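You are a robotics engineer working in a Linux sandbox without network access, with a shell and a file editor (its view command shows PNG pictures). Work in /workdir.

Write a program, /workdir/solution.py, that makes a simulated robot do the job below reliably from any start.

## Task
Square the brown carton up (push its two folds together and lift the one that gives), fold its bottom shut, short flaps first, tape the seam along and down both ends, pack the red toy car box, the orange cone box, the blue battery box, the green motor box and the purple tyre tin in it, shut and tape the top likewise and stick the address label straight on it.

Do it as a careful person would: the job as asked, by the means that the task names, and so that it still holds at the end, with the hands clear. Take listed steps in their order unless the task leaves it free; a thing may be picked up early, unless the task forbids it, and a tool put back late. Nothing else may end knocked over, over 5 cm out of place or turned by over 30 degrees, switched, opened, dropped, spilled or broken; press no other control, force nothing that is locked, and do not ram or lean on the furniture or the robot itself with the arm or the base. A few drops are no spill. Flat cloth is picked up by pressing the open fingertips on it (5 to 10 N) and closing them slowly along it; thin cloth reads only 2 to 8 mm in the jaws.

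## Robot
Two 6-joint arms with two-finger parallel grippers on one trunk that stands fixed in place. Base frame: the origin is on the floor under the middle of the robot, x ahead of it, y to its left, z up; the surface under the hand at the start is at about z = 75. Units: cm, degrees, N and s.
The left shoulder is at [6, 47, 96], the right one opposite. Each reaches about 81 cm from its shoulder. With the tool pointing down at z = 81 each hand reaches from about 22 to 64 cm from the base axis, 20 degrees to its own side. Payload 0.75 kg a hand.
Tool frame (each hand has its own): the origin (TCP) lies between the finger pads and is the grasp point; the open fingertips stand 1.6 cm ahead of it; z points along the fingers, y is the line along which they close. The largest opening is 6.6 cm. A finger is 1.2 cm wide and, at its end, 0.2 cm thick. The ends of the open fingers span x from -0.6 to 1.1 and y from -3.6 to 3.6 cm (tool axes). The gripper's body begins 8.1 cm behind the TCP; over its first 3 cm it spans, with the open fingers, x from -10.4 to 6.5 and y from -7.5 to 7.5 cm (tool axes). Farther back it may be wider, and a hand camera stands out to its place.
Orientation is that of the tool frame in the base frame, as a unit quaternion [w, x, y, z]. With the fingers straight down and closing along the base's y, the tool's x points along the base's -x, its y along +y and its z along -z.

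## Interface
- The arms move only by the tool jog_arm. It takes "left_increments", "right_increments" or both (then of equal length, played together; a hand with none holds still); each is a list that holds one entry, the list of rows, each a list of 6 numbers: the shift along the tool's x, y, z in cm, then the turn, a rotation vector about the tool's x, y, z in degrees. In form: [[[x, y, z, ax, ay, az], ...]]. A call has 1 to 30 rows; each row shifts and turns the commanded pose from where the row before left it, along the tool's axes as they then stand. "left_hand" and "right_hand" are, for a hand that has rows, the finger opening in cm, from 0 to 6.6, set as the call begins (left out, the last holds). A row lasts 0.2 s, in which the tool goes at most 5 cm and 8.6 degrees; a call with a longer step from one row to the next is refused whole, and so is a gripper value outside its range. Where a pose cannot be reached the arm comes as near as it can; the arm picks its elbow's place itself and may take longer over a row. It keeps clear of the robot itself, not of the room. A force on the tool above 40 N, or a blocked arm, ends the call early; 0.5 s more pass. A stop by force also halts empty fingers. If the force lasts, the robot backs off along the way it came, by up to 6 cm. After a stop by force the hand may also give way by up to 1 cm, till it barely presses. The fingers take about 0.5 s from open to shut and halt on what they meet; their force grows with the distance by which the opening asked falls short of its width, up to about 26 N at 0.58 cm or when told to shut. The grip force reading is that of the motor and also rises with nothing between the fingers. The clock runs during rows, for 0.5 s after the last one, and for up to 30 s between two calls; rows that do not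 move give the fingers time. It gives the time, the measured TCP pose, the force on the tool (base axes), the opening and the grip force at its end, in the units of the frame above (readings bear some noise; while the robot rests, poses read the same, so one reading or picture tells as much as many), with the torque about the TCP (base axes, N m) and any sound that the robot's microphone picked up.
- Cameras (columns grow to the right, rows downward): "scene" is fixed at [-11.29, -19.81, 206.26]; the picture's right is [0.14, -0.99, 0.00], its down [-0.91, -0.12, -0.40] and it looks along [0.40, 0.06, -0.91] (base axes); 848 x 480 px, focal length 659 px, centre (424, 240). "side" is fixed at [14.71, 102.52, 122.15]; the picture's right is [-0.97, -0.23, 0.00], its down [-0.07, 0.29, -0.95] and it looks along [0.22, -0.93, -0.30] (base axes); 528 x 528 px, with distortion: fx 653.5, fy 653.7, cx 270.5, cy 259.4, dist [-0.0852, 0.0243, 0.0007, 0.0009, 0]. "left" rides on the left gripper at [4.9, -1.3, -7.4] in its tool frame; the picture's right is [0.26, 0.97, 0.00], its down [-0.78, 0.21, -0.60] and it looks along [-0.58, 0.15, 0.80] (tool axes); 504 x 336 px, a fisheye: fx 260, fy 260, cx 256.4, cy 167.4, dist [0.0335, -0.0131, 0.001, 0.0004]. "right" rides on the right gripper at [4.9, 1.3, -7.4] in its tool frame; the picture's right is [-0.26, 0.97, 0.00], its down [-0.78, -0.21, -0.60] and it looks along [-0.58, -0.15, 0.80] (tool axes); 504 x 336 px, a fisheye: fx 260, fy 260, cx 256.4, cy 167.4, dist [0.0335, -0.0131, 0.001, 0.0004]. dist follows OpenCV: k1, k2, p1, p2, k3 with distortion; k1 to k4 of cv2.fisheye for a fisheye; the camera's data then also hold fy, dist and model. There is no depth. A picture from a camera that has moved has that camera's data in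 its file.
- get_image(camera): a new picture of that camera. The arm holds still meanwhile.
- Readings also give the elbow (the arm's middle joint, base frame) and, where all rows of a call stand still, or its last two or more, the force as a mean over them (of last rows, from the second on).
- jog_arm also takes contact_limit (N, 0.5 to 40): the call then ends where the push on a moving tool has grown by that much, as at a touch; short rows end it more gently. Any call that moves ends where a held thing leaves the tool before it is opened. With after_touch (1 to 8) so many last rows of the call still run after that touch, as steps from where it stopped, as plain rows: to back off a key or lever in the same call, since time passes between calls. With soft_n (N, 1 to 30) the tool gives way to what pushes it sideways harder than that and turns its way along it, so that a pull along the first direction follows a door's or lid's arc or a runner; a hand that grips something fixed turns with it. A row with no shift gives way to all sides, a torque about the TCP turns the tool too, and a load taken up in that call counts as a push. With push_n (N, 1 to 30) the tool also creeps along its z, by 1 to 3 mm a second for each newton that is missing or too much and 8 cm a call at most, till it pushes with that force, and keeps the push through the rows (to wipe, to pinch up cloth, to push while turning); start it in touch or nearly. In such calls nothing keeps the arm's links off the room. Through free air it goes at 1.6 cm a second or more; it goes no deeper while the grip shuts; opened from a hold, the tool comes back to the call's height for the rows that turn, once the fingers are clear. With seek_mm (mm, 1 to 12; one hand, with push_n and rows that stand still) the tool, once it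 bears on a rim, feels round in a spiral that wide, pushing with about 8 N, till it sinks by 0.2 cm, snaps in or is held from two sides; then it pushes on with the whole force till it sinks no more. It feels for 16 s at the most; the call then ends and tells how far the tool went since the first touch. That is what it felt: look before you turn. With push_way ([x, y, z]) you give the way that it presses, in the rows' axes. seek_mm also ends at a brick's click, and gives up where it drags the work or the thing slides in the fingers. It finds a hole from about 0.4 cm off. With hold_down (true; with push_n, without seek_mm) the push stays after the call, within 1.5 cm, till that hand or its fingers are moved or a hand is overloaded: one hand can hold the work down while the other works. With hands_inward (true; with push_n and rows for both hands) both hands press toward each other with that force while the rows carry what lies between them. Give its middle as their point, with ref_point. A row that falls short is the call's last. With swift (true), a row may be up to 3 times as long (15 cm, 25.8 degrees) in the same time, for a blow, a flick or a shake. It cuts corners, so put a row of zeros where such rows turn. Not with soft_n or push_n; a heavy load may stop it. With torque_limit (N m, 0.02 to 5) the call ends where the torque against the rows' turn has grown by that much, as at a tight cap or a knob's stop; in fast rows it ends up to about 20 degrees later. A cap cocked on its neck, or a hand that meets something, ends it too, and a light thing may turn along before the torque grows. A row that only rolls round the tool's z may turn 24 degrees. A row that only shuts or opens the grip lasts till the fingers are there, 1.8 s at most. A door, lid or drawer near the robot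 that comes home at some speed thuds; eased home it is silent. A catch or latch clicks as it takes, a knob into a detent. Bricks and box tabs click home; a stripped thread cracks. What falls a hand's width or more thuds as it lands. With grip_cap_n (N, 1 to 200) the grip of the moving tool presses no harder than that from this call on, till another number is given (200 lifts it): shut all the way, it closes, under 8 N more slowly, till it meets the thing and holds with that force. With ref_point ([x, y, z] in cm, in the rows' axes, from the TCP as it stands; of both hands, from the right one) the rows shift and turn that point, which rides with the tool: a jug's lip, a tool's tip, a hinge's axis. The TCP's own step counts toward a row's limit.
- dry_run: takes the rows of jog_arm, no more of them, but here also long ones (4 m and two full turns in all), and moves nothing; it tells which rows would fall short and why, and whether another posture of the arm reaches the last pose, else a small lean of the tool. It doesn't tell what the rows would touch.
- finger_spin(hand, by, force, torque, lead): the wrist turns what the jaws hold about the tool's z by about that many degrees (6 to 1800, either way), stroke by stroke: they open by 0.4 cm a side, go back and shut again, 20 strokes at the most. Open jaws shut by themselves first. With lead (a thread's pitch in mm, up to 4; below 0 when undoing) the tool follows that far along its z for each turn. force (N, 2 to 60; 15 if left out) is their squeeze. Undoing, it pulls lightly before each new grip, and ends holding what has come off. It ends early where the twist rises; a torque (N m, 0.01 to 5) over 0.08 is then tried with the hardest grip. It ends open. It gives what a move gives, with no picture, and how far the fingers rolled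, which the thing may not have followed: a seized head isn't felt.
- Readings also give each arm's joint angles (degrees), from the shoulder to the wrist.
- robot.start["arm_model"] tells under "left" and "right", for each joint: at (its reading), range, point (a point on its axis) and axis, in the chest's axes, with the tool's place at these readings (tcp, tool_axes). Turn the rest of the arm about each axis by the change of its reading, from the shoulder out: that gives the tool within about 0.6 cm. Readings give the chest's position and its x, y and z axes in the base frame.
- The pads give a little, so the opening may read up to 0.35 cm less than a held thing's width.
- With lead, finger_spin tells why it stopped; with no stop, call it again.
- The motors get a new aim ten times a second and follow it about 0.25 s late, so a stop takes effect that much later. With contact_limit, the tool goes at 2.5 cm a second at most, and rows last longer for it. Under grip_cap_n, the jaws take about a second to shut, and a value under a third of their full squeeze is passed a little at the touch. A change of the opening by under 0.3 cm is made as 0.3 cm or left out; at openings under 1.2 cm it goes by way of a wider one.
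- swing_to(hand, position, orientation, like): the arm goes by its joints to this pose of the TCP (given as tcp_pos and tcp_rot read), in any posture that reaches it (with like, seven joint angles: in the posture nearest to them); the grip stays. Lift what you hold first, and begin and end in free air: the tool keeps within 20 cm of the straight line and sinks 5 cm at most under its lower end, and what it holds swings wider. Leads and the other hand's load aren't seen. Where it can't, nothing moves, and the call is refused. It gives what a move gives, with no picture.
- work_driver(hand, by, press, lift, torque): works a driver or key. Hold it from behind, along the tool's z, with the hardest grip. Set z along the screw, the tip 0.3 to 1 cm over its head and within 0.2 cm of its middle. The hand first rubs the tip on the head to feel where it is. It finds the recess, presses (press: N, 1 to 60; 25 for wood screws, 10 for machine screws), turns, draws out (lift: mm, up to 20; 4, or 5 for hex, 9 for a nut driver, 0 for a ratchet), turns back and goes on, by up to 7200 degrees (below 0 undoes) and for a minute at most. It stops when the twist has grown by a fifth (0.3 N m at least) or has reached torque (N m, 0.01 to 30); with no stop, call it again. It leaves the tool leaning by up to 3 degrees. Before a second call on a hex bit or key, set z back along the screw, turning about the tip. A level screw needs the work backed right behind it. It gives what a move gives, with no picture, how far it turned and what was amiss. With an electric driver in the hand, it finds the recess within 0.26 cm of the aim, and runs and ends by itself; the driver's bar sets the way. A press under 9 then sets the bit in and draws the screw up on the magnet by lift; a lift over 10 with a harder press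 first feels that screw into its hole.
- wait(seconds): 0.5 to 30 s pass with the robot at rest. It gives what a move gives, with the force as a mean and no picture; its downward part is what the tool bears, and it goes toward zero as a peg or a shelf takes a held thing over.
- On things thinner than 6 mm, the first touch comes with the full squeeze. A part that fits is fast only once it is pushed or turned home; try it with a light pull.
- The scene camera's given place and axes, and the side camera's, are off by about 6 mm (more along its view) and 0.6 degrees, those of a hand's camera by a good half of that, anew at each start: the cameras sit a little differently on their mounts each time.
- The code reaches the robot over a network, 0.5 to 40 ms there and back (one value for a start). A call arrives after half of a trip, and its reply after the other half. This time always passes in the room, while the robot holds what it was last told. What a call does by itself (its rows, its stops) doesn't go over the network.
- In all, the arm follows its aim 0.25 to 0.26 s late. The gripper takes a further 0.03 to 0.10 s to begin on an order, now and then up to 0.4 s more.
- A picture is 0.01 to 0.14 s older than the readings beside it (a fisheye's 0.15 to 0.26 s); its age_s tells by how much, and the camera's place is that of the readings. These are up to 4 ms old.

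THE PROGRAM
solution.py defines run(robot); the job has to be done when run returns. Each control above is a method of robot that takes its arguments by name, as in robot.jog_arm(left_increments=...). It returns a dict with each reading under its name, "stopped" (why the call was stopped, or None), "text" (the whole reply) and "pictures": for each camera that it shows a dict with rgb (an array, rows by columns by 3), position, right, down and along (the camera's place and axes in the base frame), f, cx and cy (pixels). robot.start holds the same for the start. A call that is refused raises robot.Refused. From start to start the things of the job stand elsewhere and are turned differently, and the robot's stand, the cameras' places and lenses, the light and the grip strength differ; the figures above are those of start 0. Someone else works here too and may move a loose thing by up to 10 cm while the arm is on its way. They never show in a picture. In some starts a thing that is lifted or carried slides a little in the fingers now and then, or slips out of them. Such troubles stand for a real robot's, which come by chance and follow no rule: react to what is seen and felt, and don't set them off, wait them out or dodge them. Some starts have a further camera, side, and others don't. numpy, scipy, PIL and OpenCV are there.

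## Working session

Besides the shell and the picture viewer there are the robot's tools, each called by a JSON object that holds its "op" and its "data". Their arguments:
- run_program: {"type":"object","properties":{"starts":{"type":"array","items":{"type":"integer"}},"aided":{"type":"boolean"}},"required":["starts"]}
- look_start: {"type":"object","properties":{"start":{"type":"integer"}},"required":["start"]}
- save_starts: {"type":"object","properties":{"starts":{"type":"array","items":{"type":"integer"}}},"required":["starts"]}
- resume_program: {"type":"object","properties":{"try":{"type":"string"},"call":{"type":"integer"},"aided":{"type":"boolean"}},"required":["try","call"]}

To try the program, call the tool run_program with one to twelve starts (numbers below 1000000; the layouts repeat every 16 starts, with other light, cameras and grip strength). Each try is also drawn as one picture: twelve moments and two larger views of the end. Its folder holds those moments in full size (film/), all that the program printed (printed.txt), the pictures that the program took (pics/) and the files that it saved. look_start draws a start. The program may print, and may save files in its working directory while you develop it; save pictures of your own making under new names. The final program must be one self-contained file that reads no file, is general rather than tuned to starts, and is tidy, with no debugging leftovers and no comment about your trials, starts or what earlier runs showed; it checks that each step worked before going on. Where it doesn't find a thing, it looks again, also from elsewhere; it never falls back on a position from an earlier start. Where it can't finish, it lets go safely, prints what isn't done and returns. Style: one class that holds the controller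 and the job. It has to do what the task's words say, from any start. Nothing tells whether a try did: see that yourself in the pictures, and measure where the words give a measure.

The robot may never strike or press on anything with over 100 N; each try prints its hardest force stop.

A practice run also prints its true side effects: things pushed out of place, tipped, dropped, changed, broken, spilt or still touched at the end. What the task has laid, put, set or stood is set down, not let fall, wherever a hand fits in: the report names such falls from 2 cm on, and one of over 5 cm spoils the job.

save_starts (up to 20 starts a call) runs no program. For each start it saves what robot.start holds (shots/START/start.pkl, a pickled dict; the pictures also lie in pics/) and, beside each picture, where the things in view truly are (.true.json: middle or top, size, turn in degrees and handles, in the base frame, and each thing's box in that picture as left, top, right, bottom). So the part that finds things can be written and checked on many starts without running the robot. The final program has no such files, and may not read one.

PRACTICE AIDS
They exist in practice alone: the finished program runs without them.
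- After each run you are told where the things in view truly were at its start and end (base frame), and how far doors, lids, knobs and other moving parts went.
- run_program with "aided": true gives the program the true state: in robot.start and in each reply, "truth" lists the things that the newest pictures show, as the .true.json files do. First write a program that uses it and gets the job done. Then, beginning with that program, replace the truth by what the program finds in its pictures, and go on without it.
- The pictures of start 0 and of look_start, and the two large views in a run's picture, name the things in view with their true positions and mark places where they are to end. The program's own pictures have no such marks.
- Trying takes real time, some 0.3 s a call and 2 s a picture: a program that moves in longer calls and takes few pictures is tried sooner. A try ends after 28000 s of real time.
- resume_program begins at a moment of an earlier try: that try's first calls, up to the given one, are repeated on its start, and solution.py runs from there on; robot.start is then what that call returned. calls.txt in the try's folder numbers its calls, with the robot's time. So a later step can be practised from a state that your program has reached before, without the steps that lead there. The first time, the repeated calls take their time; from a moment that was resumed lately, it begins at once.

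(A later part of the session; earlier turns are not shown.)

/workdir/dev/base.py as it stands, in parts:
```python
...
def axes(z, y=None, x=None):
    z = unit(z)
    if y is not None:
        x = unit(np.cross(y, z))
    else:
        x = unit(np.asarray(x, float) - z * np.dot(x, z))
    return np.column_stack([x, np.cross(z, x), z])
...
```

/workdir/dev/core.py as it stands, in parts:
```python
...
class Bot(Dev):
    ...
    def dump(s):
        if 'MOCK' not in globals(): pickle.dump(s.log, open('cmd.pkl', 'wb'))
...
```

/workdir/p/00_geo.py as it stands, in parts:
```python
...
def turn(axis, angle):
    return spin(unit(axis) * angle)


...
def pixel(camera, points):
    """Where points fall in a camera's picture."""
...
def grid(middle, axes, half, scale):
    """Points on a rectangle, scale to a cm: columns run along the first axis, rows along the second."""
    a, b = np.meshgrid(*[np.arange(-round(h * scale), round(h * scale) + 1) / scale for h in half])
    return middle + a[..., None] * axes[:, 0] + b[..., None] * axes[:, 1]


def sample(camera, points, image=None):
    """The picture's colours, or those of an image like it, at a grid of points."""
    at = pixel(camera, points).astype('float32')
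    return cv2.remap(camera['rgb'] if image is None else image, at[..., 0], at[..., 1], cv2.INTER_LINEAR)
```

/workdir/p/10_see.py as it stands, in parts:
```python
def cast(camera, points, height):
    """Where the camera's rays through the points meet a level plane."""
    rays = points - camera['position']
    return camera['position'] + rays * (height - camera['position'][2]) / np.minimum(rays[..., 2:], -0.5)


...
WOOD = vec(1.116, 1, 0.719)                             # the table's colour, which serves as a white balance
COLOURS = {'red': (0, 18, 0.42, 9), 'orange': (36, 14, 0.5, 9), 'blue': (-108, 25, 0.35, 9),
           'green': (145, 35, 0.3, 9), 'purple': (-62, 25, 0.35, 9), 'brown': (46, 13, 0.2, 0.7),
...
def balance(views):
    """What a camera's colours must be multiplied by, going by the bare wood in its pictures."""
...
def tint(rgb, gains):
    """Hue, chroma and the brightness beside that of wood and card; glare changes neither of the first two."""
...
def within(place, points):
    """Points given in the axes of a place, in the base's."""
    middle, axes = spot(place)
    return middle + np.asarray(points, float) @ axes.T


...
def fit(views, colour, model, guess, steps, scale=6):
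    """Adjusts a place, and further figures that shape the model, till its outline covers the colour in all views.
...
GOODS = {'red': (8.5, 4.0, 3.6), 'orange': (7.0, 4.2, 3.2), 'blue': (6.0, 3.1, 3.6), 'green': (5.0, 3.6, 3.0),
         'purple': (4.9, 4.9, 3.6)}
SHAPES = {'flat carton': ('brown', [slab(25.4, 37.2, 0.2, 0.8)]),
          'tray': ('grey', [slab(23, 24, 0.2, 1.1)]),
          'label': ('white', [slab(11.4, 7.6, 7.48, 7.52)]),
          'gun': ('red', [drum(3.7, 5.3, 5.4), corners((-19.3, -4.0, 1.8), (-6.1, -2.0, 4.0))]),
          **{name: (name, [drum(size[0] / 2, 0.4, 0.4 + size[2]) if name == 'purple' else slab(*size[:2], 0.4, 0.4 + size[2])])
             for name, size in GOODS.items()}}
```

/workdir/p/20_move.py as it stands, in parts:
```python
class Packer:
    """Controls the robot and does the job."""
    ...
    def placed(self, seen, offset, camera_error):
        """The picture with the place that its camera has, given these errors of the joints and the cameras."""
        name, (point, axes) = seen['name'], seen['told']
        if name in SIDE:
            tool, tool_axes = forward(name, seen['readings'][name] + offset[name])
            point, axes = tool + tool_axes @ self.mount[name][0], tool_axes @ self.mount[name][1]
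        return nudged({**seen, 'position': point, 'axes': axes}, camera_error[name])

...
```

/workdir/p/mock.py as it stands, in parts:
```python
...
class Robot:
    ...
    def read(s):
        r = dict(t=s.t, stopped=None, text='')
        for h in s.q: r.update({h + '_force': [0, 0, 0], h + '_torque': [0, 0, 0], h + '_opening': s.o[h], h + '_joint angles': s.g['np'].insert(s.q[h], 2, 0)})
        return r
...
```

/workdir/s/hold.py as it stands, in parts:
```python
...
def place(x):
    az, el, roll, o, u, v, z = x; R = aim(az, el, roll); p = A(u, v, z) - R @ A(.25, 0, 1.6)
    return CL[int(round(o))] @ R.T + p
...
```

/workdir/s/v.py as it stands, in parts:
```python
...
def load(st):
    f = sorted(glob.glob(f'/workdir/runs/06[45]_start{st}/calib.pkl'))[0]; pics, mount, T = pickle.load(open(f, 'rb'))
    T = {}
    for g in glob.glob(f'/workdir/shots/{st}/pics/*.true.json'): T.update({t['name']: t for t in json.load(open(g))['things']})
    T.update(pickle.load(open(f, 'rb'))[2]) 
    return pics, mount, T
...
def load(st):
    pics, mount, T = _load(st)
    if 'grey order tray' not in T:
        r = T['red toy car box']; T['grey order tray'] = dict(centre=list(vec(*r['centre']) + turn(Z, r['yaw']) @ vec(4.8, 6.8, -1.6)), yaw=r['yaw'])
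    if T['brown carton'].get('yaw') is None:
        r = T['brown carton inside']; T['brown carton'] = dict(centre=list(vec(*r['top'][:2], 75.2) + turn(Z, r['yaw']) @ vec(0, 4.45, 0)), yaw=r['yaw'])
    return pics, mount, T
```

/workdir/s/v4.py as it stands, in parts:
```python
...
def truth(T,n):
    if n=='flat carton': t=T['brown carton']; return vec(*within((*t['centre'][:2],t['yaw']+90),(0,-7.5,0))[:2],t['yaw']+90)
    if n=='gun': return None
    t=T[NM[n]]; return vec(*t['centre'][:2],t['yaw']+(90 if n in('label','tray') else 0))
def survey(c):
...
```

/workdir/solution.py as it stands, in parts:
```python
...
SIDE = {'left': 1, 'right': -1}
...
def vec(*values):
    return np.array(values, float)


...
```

```bash
cd /workdir; sed -i "s/'orange': (36, 14, 0.5, 9)/'orange': (40, 19, 0.55, 9)/" p/10_see.py
cat >> p/10_see.py <<'E'
MARKS = {'flat carton': [((x, y, z), (2, 2)) for x in (-12.5, 12.5) for y, z in ((18.4, 0.7), (-18.4, 0.9), (3.6, 1))]
                        + [((x, 3.6, 1.1), (2.3, 2)) for x in (-5, 5)],
         'tray': [((x, y, 0.9), (2, 2)) for x in (-11, 11) for y in (-11.5, 11.5)],
         'label': [((x, 0, 7.5), (2.5, 3.4)) for x in (-3, 3)],
         'gun': [((0, 0, 5.4), (4, 4))],
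         **{name: [((0, 0, 0.4 + size[2]), (size[0] / 2 - 0.2, size[1] / 2 - 0.2) if name != 'purple' else (1.7, 1.7))]
            for name, size in GOODS.items()}}           # level patches with something to see: middle and half sizes


def recognise(reference, seen, middle, axes, half, reach, scale=5):
    """The pixel at which a level patch of the reference picture shows in another picture, or None."""
    distance = np.linalg.norm(middle - seen['position'])
    if distance > 65 or not np.all(np.abs(pixel(seen, middle) / (seen['cx'], seen['cy']) - 1) < 1):
        return None
    pattern = sample(reference, grid(middle, axes, half, scale))
    scores = cv2.matchTemplate(sample(seen, grid(middle, axes, np.add(half, reach), scale)),
                               cv2.GaussianBlur(pattern, (0, 0), distance / 100), cv2.TM_CCOEFF_NORMED)
    _, best, _, (column, row) = cv2.minMaxLoc(scores)
    if best < 0.72 or not (0 < row < scores.shape[0] - 1 and 0 < column < scores.shape[1] - 1):
        return None
    at = [index + (a - c) / (2 * (a - 2 * b + c) - 1e-6)
          for index, (a, b, c) in ((column, scores[row, column - 1:column + 2]), (row, scores[row - 1:row + 2, column]))]
    return pixel(seen, middle + axes[:, :2] @ (at - (vec(*scores.shape[::-1]) - 1) / 2) / scale)
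E
cat > p/25_cal.py <<'E'
    def calibrate(self, overview, views):
        """Finds the joints' and the cameras' errors that make the hands' pictures agree with the overview."""
        spreads = np.r_[[1.2, 0.6, 0.8, 2.5, 1.6, 0.8] * 2, [0.5, 0.5, 0.8, 0.5, 0.5, 0.5], [0.3] * 12]
        marks = [(pixel(overview, within(self.place[name], point)), within(self.place[name], point), name, half)
                 for name in self.place for point, half in MARKS[name]]
        first = np.array([mark[1] for mark in marks])

        def arranged(errors):
            parts = (errors * spreads).reshape(5, 6)
            offset, camera_error = dict(zip(SIDE, parts)), dict(zip(('scene', *SIDE), parts[2:]))
            scene, *hands = [self.placed(seen, offset, camera_error) for seen in (overview, *views)]
            rays = (first - overview['position']) @ overview['axes'] @ scene['axes'].T
            return offset, camera_error, scene, hands, cast(scene, scene['position'] + rays, first[:, 2:])

        def misses(errors):
            *_, hands, points = arranged(errors)
            return np.vstack([pixel(seen, points[list(found)]) - np.reshape(list(found.values()), (-1, 2))
                              for seen, found in zip(hands, sightings)])

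        def residuals(errors):
            miss = misses(errors) / tolerance
            square = (miss ** 2).sum(1, keepdims=True) + 1e-9
            return np.append(2 * miss * np.sqrt(np.log1p(square) / square), errors)

        errors = np.zeros(len(spreads))
        for reach, tolerances in ((6, (12, 4)), (2, (2,)), (1, (1.5,))):
            _, _, scene, hands, points = arranged(errors)
            sightings = [{index: at for index, (point, (_, _, name, half)) in enumerate(zip(points, marks))
                          if (at := recognise(scene, seen, point, turn(Z, self.place[name][2]), half, reach)) is not None}
                         for seen in hands]
            for tolerance in tolerances:
                errors = least_squares(residuals, errors, ftol=1e-4).x
        self.offset, self.camera_error = arranged(errors)[:2]
        miss = np.linalg.norm(misses(errors), axis=1)
        return miss, [len(s) for s in sightings]
E
cat > s/v6.py <<'E'
__name__='x'; exec(open('/workdir/s/v4.py').read())
exec(open('/workdir/p/20_move.py').read()+'\n'+open('/workdir/p/25_cal.py').read())
OUT={}
for st in range(16):
    pics, mount, T = load(st); c=pics[0]; gains={n:balance([p for p in pics if p['name']==n]) for n in ('scene','left','right')}
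    for p in pics: p['tint']=tint(p['rgb'],gains[p['name']])
    P=survey(c); k=Packer.__new__(Packer); k.mount=mount; k.place={n:P[n] for n in SHAPES}
    t0=time.time(); miss,n=k.calibrate(c,pics[1:]); pics=[k.placed(p,k.offset,k.camera_error) for p in pics]
    s=f"{st:2d} {time.time()-t0:.1f}s n={''.join('%x'%min(v,15) for v in n)} med {np.median(miss):.2f} L{k.offset['left'].round(1)} R{k.offset['right'].round(1)}"
    for n in ('flat carton','label','green','purple'):
        col,sol=SHAPES[n]; p,q=fit([pics[0]],col,lambda:sol,P[n],vec(.5,.5,5)); e=p-truth(T,n); s+=f" {n[:2]} {e[0]:4.1f},{e[1]:4.1f}"
    print(s); OUT[st]=(k.offset,k.camera_error,gains)
pickle.dump(OUT,open('/workdir/s/cal16.pkl','wb'))
E
python s/v6.py
```

```text
 0 1.6s n=76a979454b95 med 0.38 L[-0.4 -0.1  0.1  1.2  1.3  1.4] R[-0.   0.2 -0.4 -0.3  2.3  1.1] fl -0.4,-0.3 la -0.5,-0.2 gr -0.4,-0.1 pu -0.3,-0.1
 1 1.7s n=748636313756 med 0.50 L[ 1.4  0.1  0.1 -3.5 -0.8 -0. ] R[-0.9  0.2 -0.6  1.   2.2  2.3] fl -0.0,-0.4 la  0.1,-0.1 gr  0.0,-0.1 pu -0.0,-0.0
 2 1.5s n=758776787cba med 0.58 L[-0.3  0.1 -0.4  2.  -1.   1.2] R[-0.8  0.4 -0.8  0.5  2.3  1.8] fl  0.1,-0.5 la  0.3,-0.4 gr  0.4,-0.4 pu  0.3,-0.2
 3 1.6s n=69ad9ba85d98 med 0.58 L[-1.7  0.1 -0.4  3.4 -0.1  0.8] R[-0.2  0.1 -0.1  1.  -1.9 -2.7] fl  0.6, 0.1 la  0.5,-0.0 gr  0.7, 0.0 pu  0.8, 0.0
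 4 1.5s n=a56745674a58 med 0.61 L[ 0.9  0.   0.1 -2.5  0.  -1.2] R[-0.4 -0.   0.1  1.   0.5 -0.2] fl -0.3, 0.0 la -0.3,-0.0 gr -0.1, 0.0 pu -0.1, 0.1
 5 1.4s n=645667772988 med 0.56 L[-0.4 -0.  -0.2  1.7  0.4  0.9] R[-0.   0.2  0.  -0.7  0.7  1.2] fl -0.0,-0.5 la -0.1,-0.2 gr -0.0,-0.3 pu -0.1,-0.3
 6 1.4s n=c89878575fb5 med 0.36 L[ 1.2  0.3 -0.2 -3.1 -0.1 -1.5] R[-0.7 -0.2  0.5  1.7  0.1  1.7] fl -0.1,-0.3 la  0.1,-0.1 gr -0.0, 0.0 pu -0.0, 0.1
 7 1.5s n=a8aa78777c78 med 0.47 L[-0.3  0.2 -0.3  0.2  1.4  1.2] R[ 1.1  0.7 -0.4 -4.   0.6  3.3] fl  0.0,-0.5 la  0.1, 0.2 gr -0.2, 0.1 pu -0.1,-0.1
 8 1.5s n=98bb5a7b7dba med 0.49 L[ 0.3  0.3 -0.4 -0.6 -1.6 -3.6] R[-1.5 -0.1  0.4  2.4 -1.   2.9] fl  0.7,-0.1 la  0.7,-0.0 gr  0.8,-0.1 pu  0.8,-0.0
 9 1.5s n=8778898a4bbb med 0.40 L[-1.4 -0.3  0.3  2.1  1.2  0.2] R[-0.7  0.2 -0.7  3.2  0.4  1.2] fl  0.2, 0.4 la -0.2, 0.5 gr -0.1, 0.3 pu -0.2, 0.4
10 1.7s n=958698655888 med 0.45 L[-0.3  0.1 -0.   1.4 -0.8 -3. ] R[ 1.1  0.6 -0.6 -3.   0.3 -3.6] fl -0.0,-0.3 la  0.1,-0.2 gr  0.0,-0.1 pu  0.1,-0.0
11 1.8s n=746668678aa8 med 0.60 L[-2.1 -0.7  0.8  1.9  1.8  3. ] R[ 1.9  0.2 -0.1 -2.  -3.1  0.3] fl  0.1, 0.6 la -0.3, 0.8 gr -0.1, 0.6 pu -0.2, 0.5
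12 1.5s n=886768874999 med 0.47 L[-0.3  0.1 -0.2  0.8 -0.5  0.1] R[-1.3 -0.  -0.2  3.4  0.2 -0.9] fl  0.3,-0.3 la  0.3,-0.1 gr  0.4,-0.1 pu  0.3, 0.0
13 1.5s n=768768774ba7 med 0.51 L[-1.2 -0.1  0.2 -0.   3.3  0.6] R[ 0.9  0.2 -0.3 -0.9 -0.3  1.6] fl -0.2,-0.0 la -0.2, 0.7 gr -0.3, 0.4 pu -0.4, 0.4
14 1.5s n=98a888876cb8 med 0.51 L[-0.1  0.2 -0.4 -0.3 -0.2 -1.3] R[-0.1  0.  -0.7  1.  -0.2  1.2] fl  0.4, 0.0 la  0.3, 0.1 gr  0.5, 0.1 pu  0.6, 0.1
15 1.4s n=7866546729a9 med 0.40 L[-1.1 -0.1  0.3  2.3  1.4  0.1] R[-0.4  0.1  0.1  0.6  1.4 -0.6] fl -0.5,-0.3 la -0.3,-0.0 gr -0.3, 0.0 pu -0.4, 0.1
```

```bash
cd /workdir; head -8 runs/064_start0/calls.txt | cut -c1-150; for e in e31 e32 e39 e42; do echo "## $e"; cat dev/$e.py; done
```

```text
1 3.6 s jog_arm
2 3.6 s get_image
3 9.4 s jog_arm
4 10.5 s wait
5 10.5 s get_image
6 17.1 s jog_arm
7 17.8 s jog_arm
8 18.9 s wait
## e31
FROM='043'; CALL=130
def run(robot):
    d = Bot(robot); C, K = d.stand(A(40.6, -11.2, 75), np.eye(3)); zh = 17.35
    H = lambda u, z, v=-3.2, t=12: tipped(C + K @ A(u, v, zh + z), K @ turn(X, t) @ turn(Y, -12) @ turn(Z, -90) @ DOWN, 6.6, 1)
    def B(h, v, z, el, u=5, az=75): s = SIDE[h]; return tipped(C + K @ A(u, s * v, zh + .45 + z), K @ aim(-s * az, el, 180))
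    d.go(right=H(4.8, -2.0), ang=3, touch='r', quiet=False); d.tr('side')
    L = lambda *a: B('left', *a)
    d.to('left', tipped(C + K @ A(-15, 16, zh + 16), K @ aim(-50, 30, -90))); d.to('left', L(14, 13, 5), 0)
    d.go(left=L(7, 10.5, 0)); d.pic('left')
    for w in ([L(5, 8.3, 0), L(3.1, 7.6, 0)], [L(1.3, 6.6, 0)], [L(0, 5.2, 3)], [L(0, 3.2, 10)], [L(.7, 1.2, 18), L(.7, .3, 22)]):
        d.go(left=w, step=.6, touch='l', quiet=False); d.tr('side')
    d.pic('left')
    d.go(right=[H(4.3, 3), H(3.5, 12, -3.5, 4), H(3, 16, -10, 4)], step=2); d.tr('side')
    d.go(left=[L(.7, 3, 18), L(0, 6, 10), L(2, 10, 10), L(10, 14, 10)], step=1); C, K = d.stand(C, K)
    R = lambda *a: B('right', *a, u=0, az=70)
    d.to('right', up(R(12, 13, 20), 6), 0); d.go(right=R(7, 10.5, 0)); d.pic('right')
    for w in ([R(5, 8.8, 0), R(3.1, 8.2, 0)], [R(1.3, 7.2, 0)], [R(0.3, 5.8, 3)], [R(0.5, 3.8, 10)], [R(.9, 1.8, 18), R(.9, .8, 22)]):
        d.go(right=w, step=.6, touch='r', quiet=False); d.tr('side')
    d.go(right=[R(.9, 3, 18), R(.3, 6, 10), R(2, 10, 10), R(12, 14, 10)], step=1); C, K = d.stand(C, K)
    P = lambda v, z: B('left', v, z, 22, -2)
    d.go(left=P(-3, 8)); d.go(left=P(-3, -1), step=.6, touch='l', quiet=False); d.tr('side'); d.pic('left'); d.tr('scene')
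## e32
FROM='049'; CALL=168
def run(robot):
    d = Bot(robot); C, K = d.stand(A(40.3, -12.3, 75), turn(Z, 5)); zh = 17.35
    L = lambda f, dz: arc('left', C, K, zh, f, 0, dz, az=70)
    d.go(left=L(35, 3), right=up(d.aim['right'], 6)); d.go(left=L(35, 0), step=1)
    for ff in ((40, 45, 50, 55), (60, 65, 70), (75, 80, 85, 90)):
        d.go(left=[L(f, -np.interp(f, [35, 65], [.3, 2.2])) for f in ff], step=.7, touch='l', quiet=False); d.tr('side')
    d.go(left=[L(f, -np.interp(f, [45, 80], [0, 2])) for f in range(80, 44, -7)] + [L(45, 4)], step=1); C, K = d.stand(C, K)
    G = turn(Z, 8) @ DOWN; u = turn(Z, 8) @ X; p = A(32, -42.9, 78.4)
    d.to('right', (A(32, -42.9, 104), G), 5); d.go(right=(p + 5 * Z, G)); d.pic('right'); d.go(right=(p, G), step=1.5)
    d.go(right=[d.aim['right']] * 5, ro=0, touch='r', quiet=False)
    d.go(right=[(p + u * 25 * (1 - np.cos(r)) * .6 + Z * (25 * np.sin(r) + 1.3), G) for r in np.radians([20, 45, 60, 75])] + [(p + u * 11 + 33 * Z, G)], step=1.5); print(d.tr('side').get('red tape gun'))
    Q = lambda u, v, z, psi=0, gam=70: gun(C + K @ A(u, v, zh + .75 + z), K, psi, gam)
    d.go(right=Q(6, -27, -7, 0, 0)); d.go(right=Q(6, -25, -6, 0, 84), ang=4); d.go(right=Q(6, -25, -6), ang=3, quiet=False); print(d.tr('side').get('red tape gun')); d.pic('right'); d.pic('scene')
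    P = lambda v, z: tipped(C + K @ A(-3, v, zh + .45 + z), K @ aim(-70, 20, 180))
    d.go(left=P(-3.2, 8))
    for z in (2, -1, -3): d.go(left=P(-3.2, z), step=.6, touch='l', quiet=False); d.tr('side')
    d.pic('left'); d.tr('scene')
## e39
FROM='050'; CALL=179
def run(robot):
    d = Bot(robot); C, K = d.stand(A(40.3, -12.1, 75), turn(Z, 5)); zh = 17.35
    S = lambda v, z: tipped(C + K @ A(8, v, z), K @ aim(-80, 33, 180))
    d.go(left=[S(12, 29), S(13, 12), S(10, 8)]); d.go(left=S(2.3, 8), step=.6, touch='l'); d.go(left=[S(12, 12), S(12, 29)]); C, K = d.stand(C, turn(Z, -12))
    if 'MOCK' in globals(): K = turn(Z, -15); C = A(40.3, -14, 75)
    G = turn(Z, 8) @ DOWN; u = turn(Z, 8) @ X; p = A(39.2, -41.9, 78.4)
    d.to('right', (p + 22 * Z, G), 5); d.go(right=(p + 5 * Z, G)); d.pic('right'); d.go(right=(p, G), step=1.5)
    d.go(right=[d.aim['right']] * 7, ro=0, touch='r', quiet=False, grip_cap_n=9)
    d.go(right=[(p + u * 21 * (1 - np.cos(r)) + Z * 21 * np.sin(r), G) for r in np.radians([10, 20, 30])], step=1, quiet=False); off, Gt = gripped(d)
    d.go(right=[d.aim['right']] * 4, ro=0, grip_cap_n=200, quiet=False); print(d.last['right_finger_force'])
    if 'MOCK' in globals(): g = np.radians(60); h = A(-np.sin(g), 0, np.cos(g)); off, Gt = 19.4 * h - 2.7 * Y, np.column_stack([h, Y, np.cross(h, Y)])
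    print(off, Gt)
    def Q(u, z, psi=0, v=0):
        W = K @ turn(Y, -psi); R = np.column_stack([-W[:, 2], W[:, 0], -W[:, 1]]) @ Gt.T
        return (C + K @ A(u, v, zh + .75 + z) - R @ off, R)
    p, R = d.aim['right']; c = p + R @ off; T = turn(G[:, 1], 20)
    d.go(right=(c + T @ (p - c) + 2 * Z, T @ R), ang=4); d.go(right=Q(8, -3, 0, -24), ang=5, quiet=False); o2, G2 = gripped(d, 'side', C, K); print(o2, G2); d.pic('scene'); d.pic('right')
    P = lambda v, z, u=-3, el=27: tipped(C + K @ A(u, v, zh + .45 + z), K @ aim(-70, el, 180))
    d.go(left=P(-2.4, 8))
    for z in (1, -2, -5): d.go(left=P(-2.4, z), step=.6, touch='l', quiet=False); d.tr('side')
## e42
FROM='061'; CALL=222
def run(robot):
    d = Bot(robot); C, K = d.stand(A(40.8, -16.2, 75), turn(Z, -6)); zh = 17.35
    S = dict(off=A(-14.56, -2.51, 11.94), G=Rot.from_matrix(np.column_stack([unit([-.79, .03, .61]), unit([.02, 1, -.02]), unit([-.61, 0, -.79])])).as_matrix())
    def Q(u, z, psi=0, v=0):
        W = K @ turn(Y, -psi); R = np.column_stack([-W[:, 2], W[:, 0], -W[:, 1]]) @ S['G'].T
        return (C + K @ A(u, v, zh + .75 + z) - R @ S['off'], R)
    P = lambda v, z, u=-3, el=27: tipped(C + K @ A(u, v, zh + .45 + z), K @ aim(-76, el, 180))
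    def go(*w, step=.6):
        d.go(right=list(w), step=step, ang=3, touch='r'); r = gripped(d, 'side', C, K); print('      ', d.n, d.err('right').round(1), d.last['right_opening'], d.T.get('brown carton', {}).get('centre')); return r
    for z in np.arange(-.8, 4, .4):
        d.go(right=Q(7.5, z, -11, .7), touch='r'); t = d.last['right_torque'][1]; print(round(z, 1), t, d.err('right'))
        if t > -.25: break
    o, G = go(Q(9.5, z + .5, 0, .7)); print(o, G)
    if 'MOCK' not in globals(): S.update(off=o, G=G)
    for z in (.6, -.4, -1.2): go(Q(9.5, z))
    go(Q(3.5, z))
    d.go(left=[P(-2.6, 0), P(-2.6, 3)], step=1); d.go(left=P(5, 3, 0, 35), step=1); d.go(left=P(5, -4, 0, 35), step=.6, touch='l', quiet=False); d.pic('scene')
    go(Q(-3, z, 0), Q(-9, z, 5)); d.go(right=[Q(-9, 5, 5), Q(0, 8, 0, -20)]); d.go(left=[P(5, 1, 0, 35), P(7, 6, 0, 35)]); d.pic('scene'); d.tr('side')
    d.go(left=(C + A(15, 18, 28), aim(-85, 35, 180))); d.pic('left')
    d.go(left=(C + A(16, 17, 22), aim(-80, 30, 180))); d.pic('left')
```

```bash
cd /workdir
for r in 016 017 018 019 020; do echo "== $r"; head -c 1500 runs/${r}_*/printed.txt | cut -c1-170; done; diff <(tail -22 runs/016*/solution.py) dev/e8.py | head -20; sed -n '/def tipped/,/^def /p;/def settle/,/def /p' dev/base.py
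```

```text
== 016
   STOP stopped in row 11 (left hand): the force on the tool changed by as much as was asked; the commanded pose now lies on the row's line, as far along as the tool got
   STOP stopped in row 12 (right hand): the force on the tool changed by as much as was asked; the commanded pose now lies on the row's line, as far along as the tool got
-0.003675033173053066 0.09585166427494585
height 0.7305018444882023
   carton ([41.5, -1.6, 75.2], -92.0, 0) {'right wall': 2.0, 'right b': -0.0, 'back wall': 178.0, 'left wall': 2.0, 'back b': 0.0, 'left b': 0.0, 'right t': -0.0, 'front 
   carton ([41.4, -1.5, 75.3], -93.0, 0) {'right wall': 2.0, 'right b': -0.0, 'back wall': 178.0, 'left wall': 2.0, 'back b': 0.0, 'left b': 0.0, 'right t': -0.0, 'front 
[-5.7  6.4  5.2] [-2.5 -4.7 -3.6] 0.9256184090536408
   carton ([41.4, -1.6, 75.4], -93.0, 1) {'right wall': 2.0, 'right b': -0.0, 'back wall': 178.0, 'left wall': 2.0, 'back b': 0.0, 'left b': 0.0, 'right t': -0.0, 'front 
[-5.7  7.9  4.4] [-1.3 -4.2 -5.7] 1.5309771356035498
   carton ([41.5, -1.7, 75.5], -93.0, 1) {'right wall': 2.0, 'right b': -0.0, 'back wall': 178.0, 'left wall': 2.0, 'back b': 0.0, 'left b': 0.0, 'right t': -0.0, 'front 
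[-6.8 13.4  7. ] [ -3.  -10.1  -5.1] 1.6625986040679948
   carton ([41.6, -1.6, 75.2], -93.0, 0) {'right wall': 6.2, 'right b': -0.0, 'back wall': 173.8, 'left wall': 6.2, 'back b': 0.0, 'left b': 0.0, 'right t': -0.0, 'front 
[-7.1 15.7  7.7] [ -4.1 -15.3  -1.
== 017
   carton ([41.6, -1.6, 75.2], -93.0, 0) {'right wall': 6.2, 'right b': -0.0, 'back wall': 173.8, 'left wall': 6.2, 'back b': 0.0, 'left b': 0.0, 'right t': -0.0, 'front 
#22 t=23.4 (2.1s) l p=[39.87 11.17 76.56] err=[0.62 0.35 0.45] rot=[-0.  -0.7  0.4] F=[0.2 6.5 4.1] o=0.0 g=25.4 j=[39 37  0 98 35 34 99] 
#22 t=23.4 (2.1s) r p=[ 38.34 -23.47  83.17] err=[-0.44 -1.48 -1.62] rot=[-2.3  2.3 -0.5] F=[ -1.  -10.7  -4.7] o=6.6 g=0.5 j=[ 31  19   0 112  15  45  24] 
   carton ([42.5, -0.6, 76.4], -93.0, 6) {'right wall': 6.3, 'right b': -0.0, 'left wall': 6.3, 'back wall': 173.7, 'back b': 0.0, 'left b': 0.0, 'right t': -0.0, 'front 
#24 t=25.7 (3.1s) l p=[39.91 11.33 76.49] err=[0.66 0.43 0.44] rot=[ 0.2 -0.8 -0.1] F=[0.1 6.9 8.5] o=0.0 g=25.9 j=[ 38  37   0 100  43  33  90] 
#24 t=25.7 (3.1s) r p=[ 39.27 -19.59  88.39] err=[ 0.27 -1.81 -0.38] rot=[-2.4  0.9 -1.1] F=[ -6.7 -19.4  11.3] o=6.6 g=0.0 j=[ 35  17   0 102  12  54  33] 
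   carton ([42.7, -0.7, 75.3], -91.0, 1) {'left wall': 46.8, 'right wall': 46.8, 'back wall': 133.2, 'right b': -0.0, 'left b': 0.0, 'back b': 0.0, 'left t': 0.0}
#26 t=27.3 (2.3s) l p=[39.92 11.46 76.41] err=[0.67 0.5  0.4 ] rot=[ 0.1 -0.6  0.3] F=[2.7 7.  8.7] o=0.0 g=26.1 j=[ 37  37   0 101  49  33  84] 
#26 t=27.3 (2.3s) r p=[ 39.53 -14.97  91.65] err=[ 0.35 -0.7   1.01] rot=[-0.2 -0.7 -0.6] F=[ -6.8 -11.1  10. ] o=6.6 g=0.0 j=[40 18  0 94 11 58 38] 
   carton ([42.8, -0.7, 75.4], -91.0, 1) {'left wall': 69.3, 'back wall': 110.8, 'le
== 018
   carton ([41.6, -1.6, 75.2], -93.0, 0) lw=6.2 rw=6.2
#22 t=23.0 (1.8s) l p=[39.45 11.2  76.58] err=[ 0.22  0.68 -0.33] rot=[0.7 0.3 0.4] F=[-1.7  8.2 -1.3] o=0.0 g=25.4 j=[ 40  37   0  98  34  35 100] 
#22 t=23.0 (1.8s) r p=[ 38.36 -23.49  82.28] err=[-0.42 -1.59 -1.64] rot=[-2.6  2.5 -0.6] F=[ -1.  -10.9  -4.9] o=6.6 g=0.5 j=[ 32  21   0 110  10  47  30] 
   carton ([42.2, -0.6, 76.1], -92.0, 5) lw=7.1 rw=7.1
#24 t=25.3 (2.2s) l p=[39.87  8.15 76.61] err=[ 0.86  1.8  -0.23] rot=[ 1.4 -0.2  0.9] F=[-5.5 18.2  2.4] o=0.0 g=25.8 j=[ 41  40   0  94  38  34 100] 
#24 t=25.3 (2.2s) r p=[ 38.45 -23.84  86.58] err=[-0.29 -1.18 -1.02] rot=[-2.3  1.7 -0.3] F=[ -1.7 -10.9   1.5] o=6.6 g=0.1 j=[ 32  16   0 108   9  53  30] 
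   carton ([42.5, -3.8, 75.3], -93.0, 1) lw=38.3 rw=38.3
#26 t=27.7 (2.3s) l p=[40.63  4.79 76.55] err=[ 1.81  2.06 -0.21] rot=[ 1.3 -0.8  1.5] F=[ 0.  19.7  2.8] o=0.0 g=26.1 j=[42 43  0 89 45 33 96] 
#26 t=27.7 (2.3s) r p=[ 39.27 -22.62  90.66] err=[ 0.45 -1.32  0.47] rot=[-1.3 -0.2 -1. ] F=[ -4.1 -13.4  14.3] o=6.6 g=0.0 j=[ 33  13   0 104   8  58  33] 
   carton ([43.3, -7.2, 75.4], -93.0, 1) fb=0.1 lw=62.9 rw=62.9
#28 t=28.8 (1.0s) r p=[ 39.49 -19.9   92.06] err=[ 0.56 -0.77  1.6 ] rot=[ 0.1 -1.8 -0.4] F=[ -5.2 -11.4  16. ] o=6.6 g=0.0 j=[ 36  14   0 100   8  59  35] 
   carton ([43.1, -7.6, 75.4], -92.0, 1) fb=0.1 lw=76.8 rw=76.8
#30 t=30.3 (1.2s) l p=[38.83  6.24 78.12] err=[-0.18  0.01 -1.34] rot=[ 0.9  0.7 -0. ] F=[ 5.  -5.4 -4.9] o=0.0 g=25.5 j=[42 39  0 
== 019
   carton ([42.7, -7.4, 75.2], -90.0, 0) lw=90.5 rw=90.5
#34 t=33.8 (1.3s) r p=[ 39.5  -15.75  92.21] err=[0.56 0.19 2.77] rot=[ 2.7 -2.5 -0.9] F=[-4.4 -6.3 20.4] o=6.6 g=0.1 j=[43 21  0 88  0 68 44] 
   carton ([42.7, -7.4, 75.2], -90.0, 0) lw=90.9 rw=90.9
   carton ([42.7, -7.4, 75.2], -90.0, 0) lw=91.5 rw=91.5
-8 fwd [-0.9  5.1  3.1] back [ 0.8 -3.7 -2.1] mean [-0.05  0.7   0.5 ] moved [-0.43 -1.23  0.67]
   carton ([42.7, -7.4, 75.2], -90.0, 0) fb=0.5 lb=4.6 lw=91.7 rw=91.7
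20 fwd [-1.5  6.2  4.4] back [ 1.7 -4.8 -2.4] mean [0.1 0.7 1. ] moved [ 0.45 -1.49  1.09]
   carton ([42.7, -7.4, 75.2], -90.0, 0) fb=0.5 lb=40.7 lw=91.6 rw=91.6
45 fwd [-6.  11.5  2.8] back [ 1.6 -5.  -3. ] mean [-2.2   3.25 -0.1 ] moved [ 0.46 -1.27  0.92]
   carton ([42.7, -7.4, 75.2], -90.0, 0) fb=0.5 lb=76.7 lw=91.7 rw=91.7
70 fwd [-5.9  6.9  3.8] back [ 0.2 -3.2 -1.6] mean [-2.85  1.85  1.1 ] moved [ 0.84 -1.07  0.93]
   carton ([42.8, -7.4, 75.2], -91.0, 0) bb=-0.2 fb=0.5 lb=100.9 lw=91.2 rw=91.2
95 fwd [-10.1   8.7   2.5] back [ 0.3 -2.9  0.4] mean [-4.9   2.9   1.45] moved [ 0.81 -0.29  0.34]
   carton ([44.2, -7.5, 75.2], -96.0, 0) bb=-0.4 fb=0.5 lb=106.2 lw=87.8 rw=87.8
120 fwd [-12.   9.   2.] back [-2.3  1.5  1.9] mean [-7.15  5.25  1.95] moved [ 0.43  0.04 -0.03]
== 020
   carton ([44.2, -7.5, 75.2], -96.0, 0) bb=-0.4 fb=0.6 lb=101.8 lw=88.2 rw=88.2
#56 t=68.9 (3.1s) l p=[29.82  6.96 88.43] err=[-0.    0.02 -0.85] rot=[ 1.1 -0.1 -0. ] F=[ 1.5 -5.6 -5.1] o=0.0 g=26.3 j=[  78   24    0  125 -112   54  148] 
   carton ([44.1, -7.5, 75.2], -96.0, 1) bb=-0.4 fb=1.0 lb=59.2 lw=88.6 rw=88.6
   carton ([44.1, -7.5, 75.2], -96.0, 1) bb=-0.4 lb=59.2 lw=88.6 rw=88.6
#59 t=72.4 (2.5s) r p=[ 38.84 -20.72  96.42] err=[-0.1   0.22 -1.02] rot=[-0.9  1.3 -0.4] F=[6.6 6.6 0.8] o=6.6 g=0.0 j=[39 15  0 88 -1 79 40] 
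   carton ([42.4, -8.1, 75.2], -94.0, 0) bb=-0.4 lb=59.2 lw=86.7 rw=86.7
   carton ([42.4, -8.1, 75.2], -94.0, 0) bb=-0.4 lb=59.2 lw=86.7 rw=86.7
   carton ([42.4, -8.1, 75.2], -94.0, 0) bb=-0.4 lb=59.2 lw=86.7 rw=86.7
{'brown carton': {'name': 'brown carton', 'centre': [42.4, -8.1, 75.2], 'size': [22.0, 10.1, 0.4], 'yaw': -94.0, 'tilt': 0, 'foot_top_z': [75.0, 75.4]}, 'red toy car box'
1,2d0
<     return {n: (O + K @ c, K @ R, hs) for n, (c, R, hs) in out.items()}
< def tipped(t, R, o=0, f=0): return (np.asarray(t, float) - R @ A(.25, f * o / 2, 1.6), R)
    def settle(s, h, p, R, tol=.12, w=(1, 1, 1), n=5):
        for i in range(n):
            e = (p - s.pose(h)[0]) * w
            if np.abs(e).max() < tol: break
            s.go(**{h: [(s.cmd[h][0] + e, R)] * 2}, quiet=True)
    def F(s, h): return np.array(s.last[h + '_force'])
```

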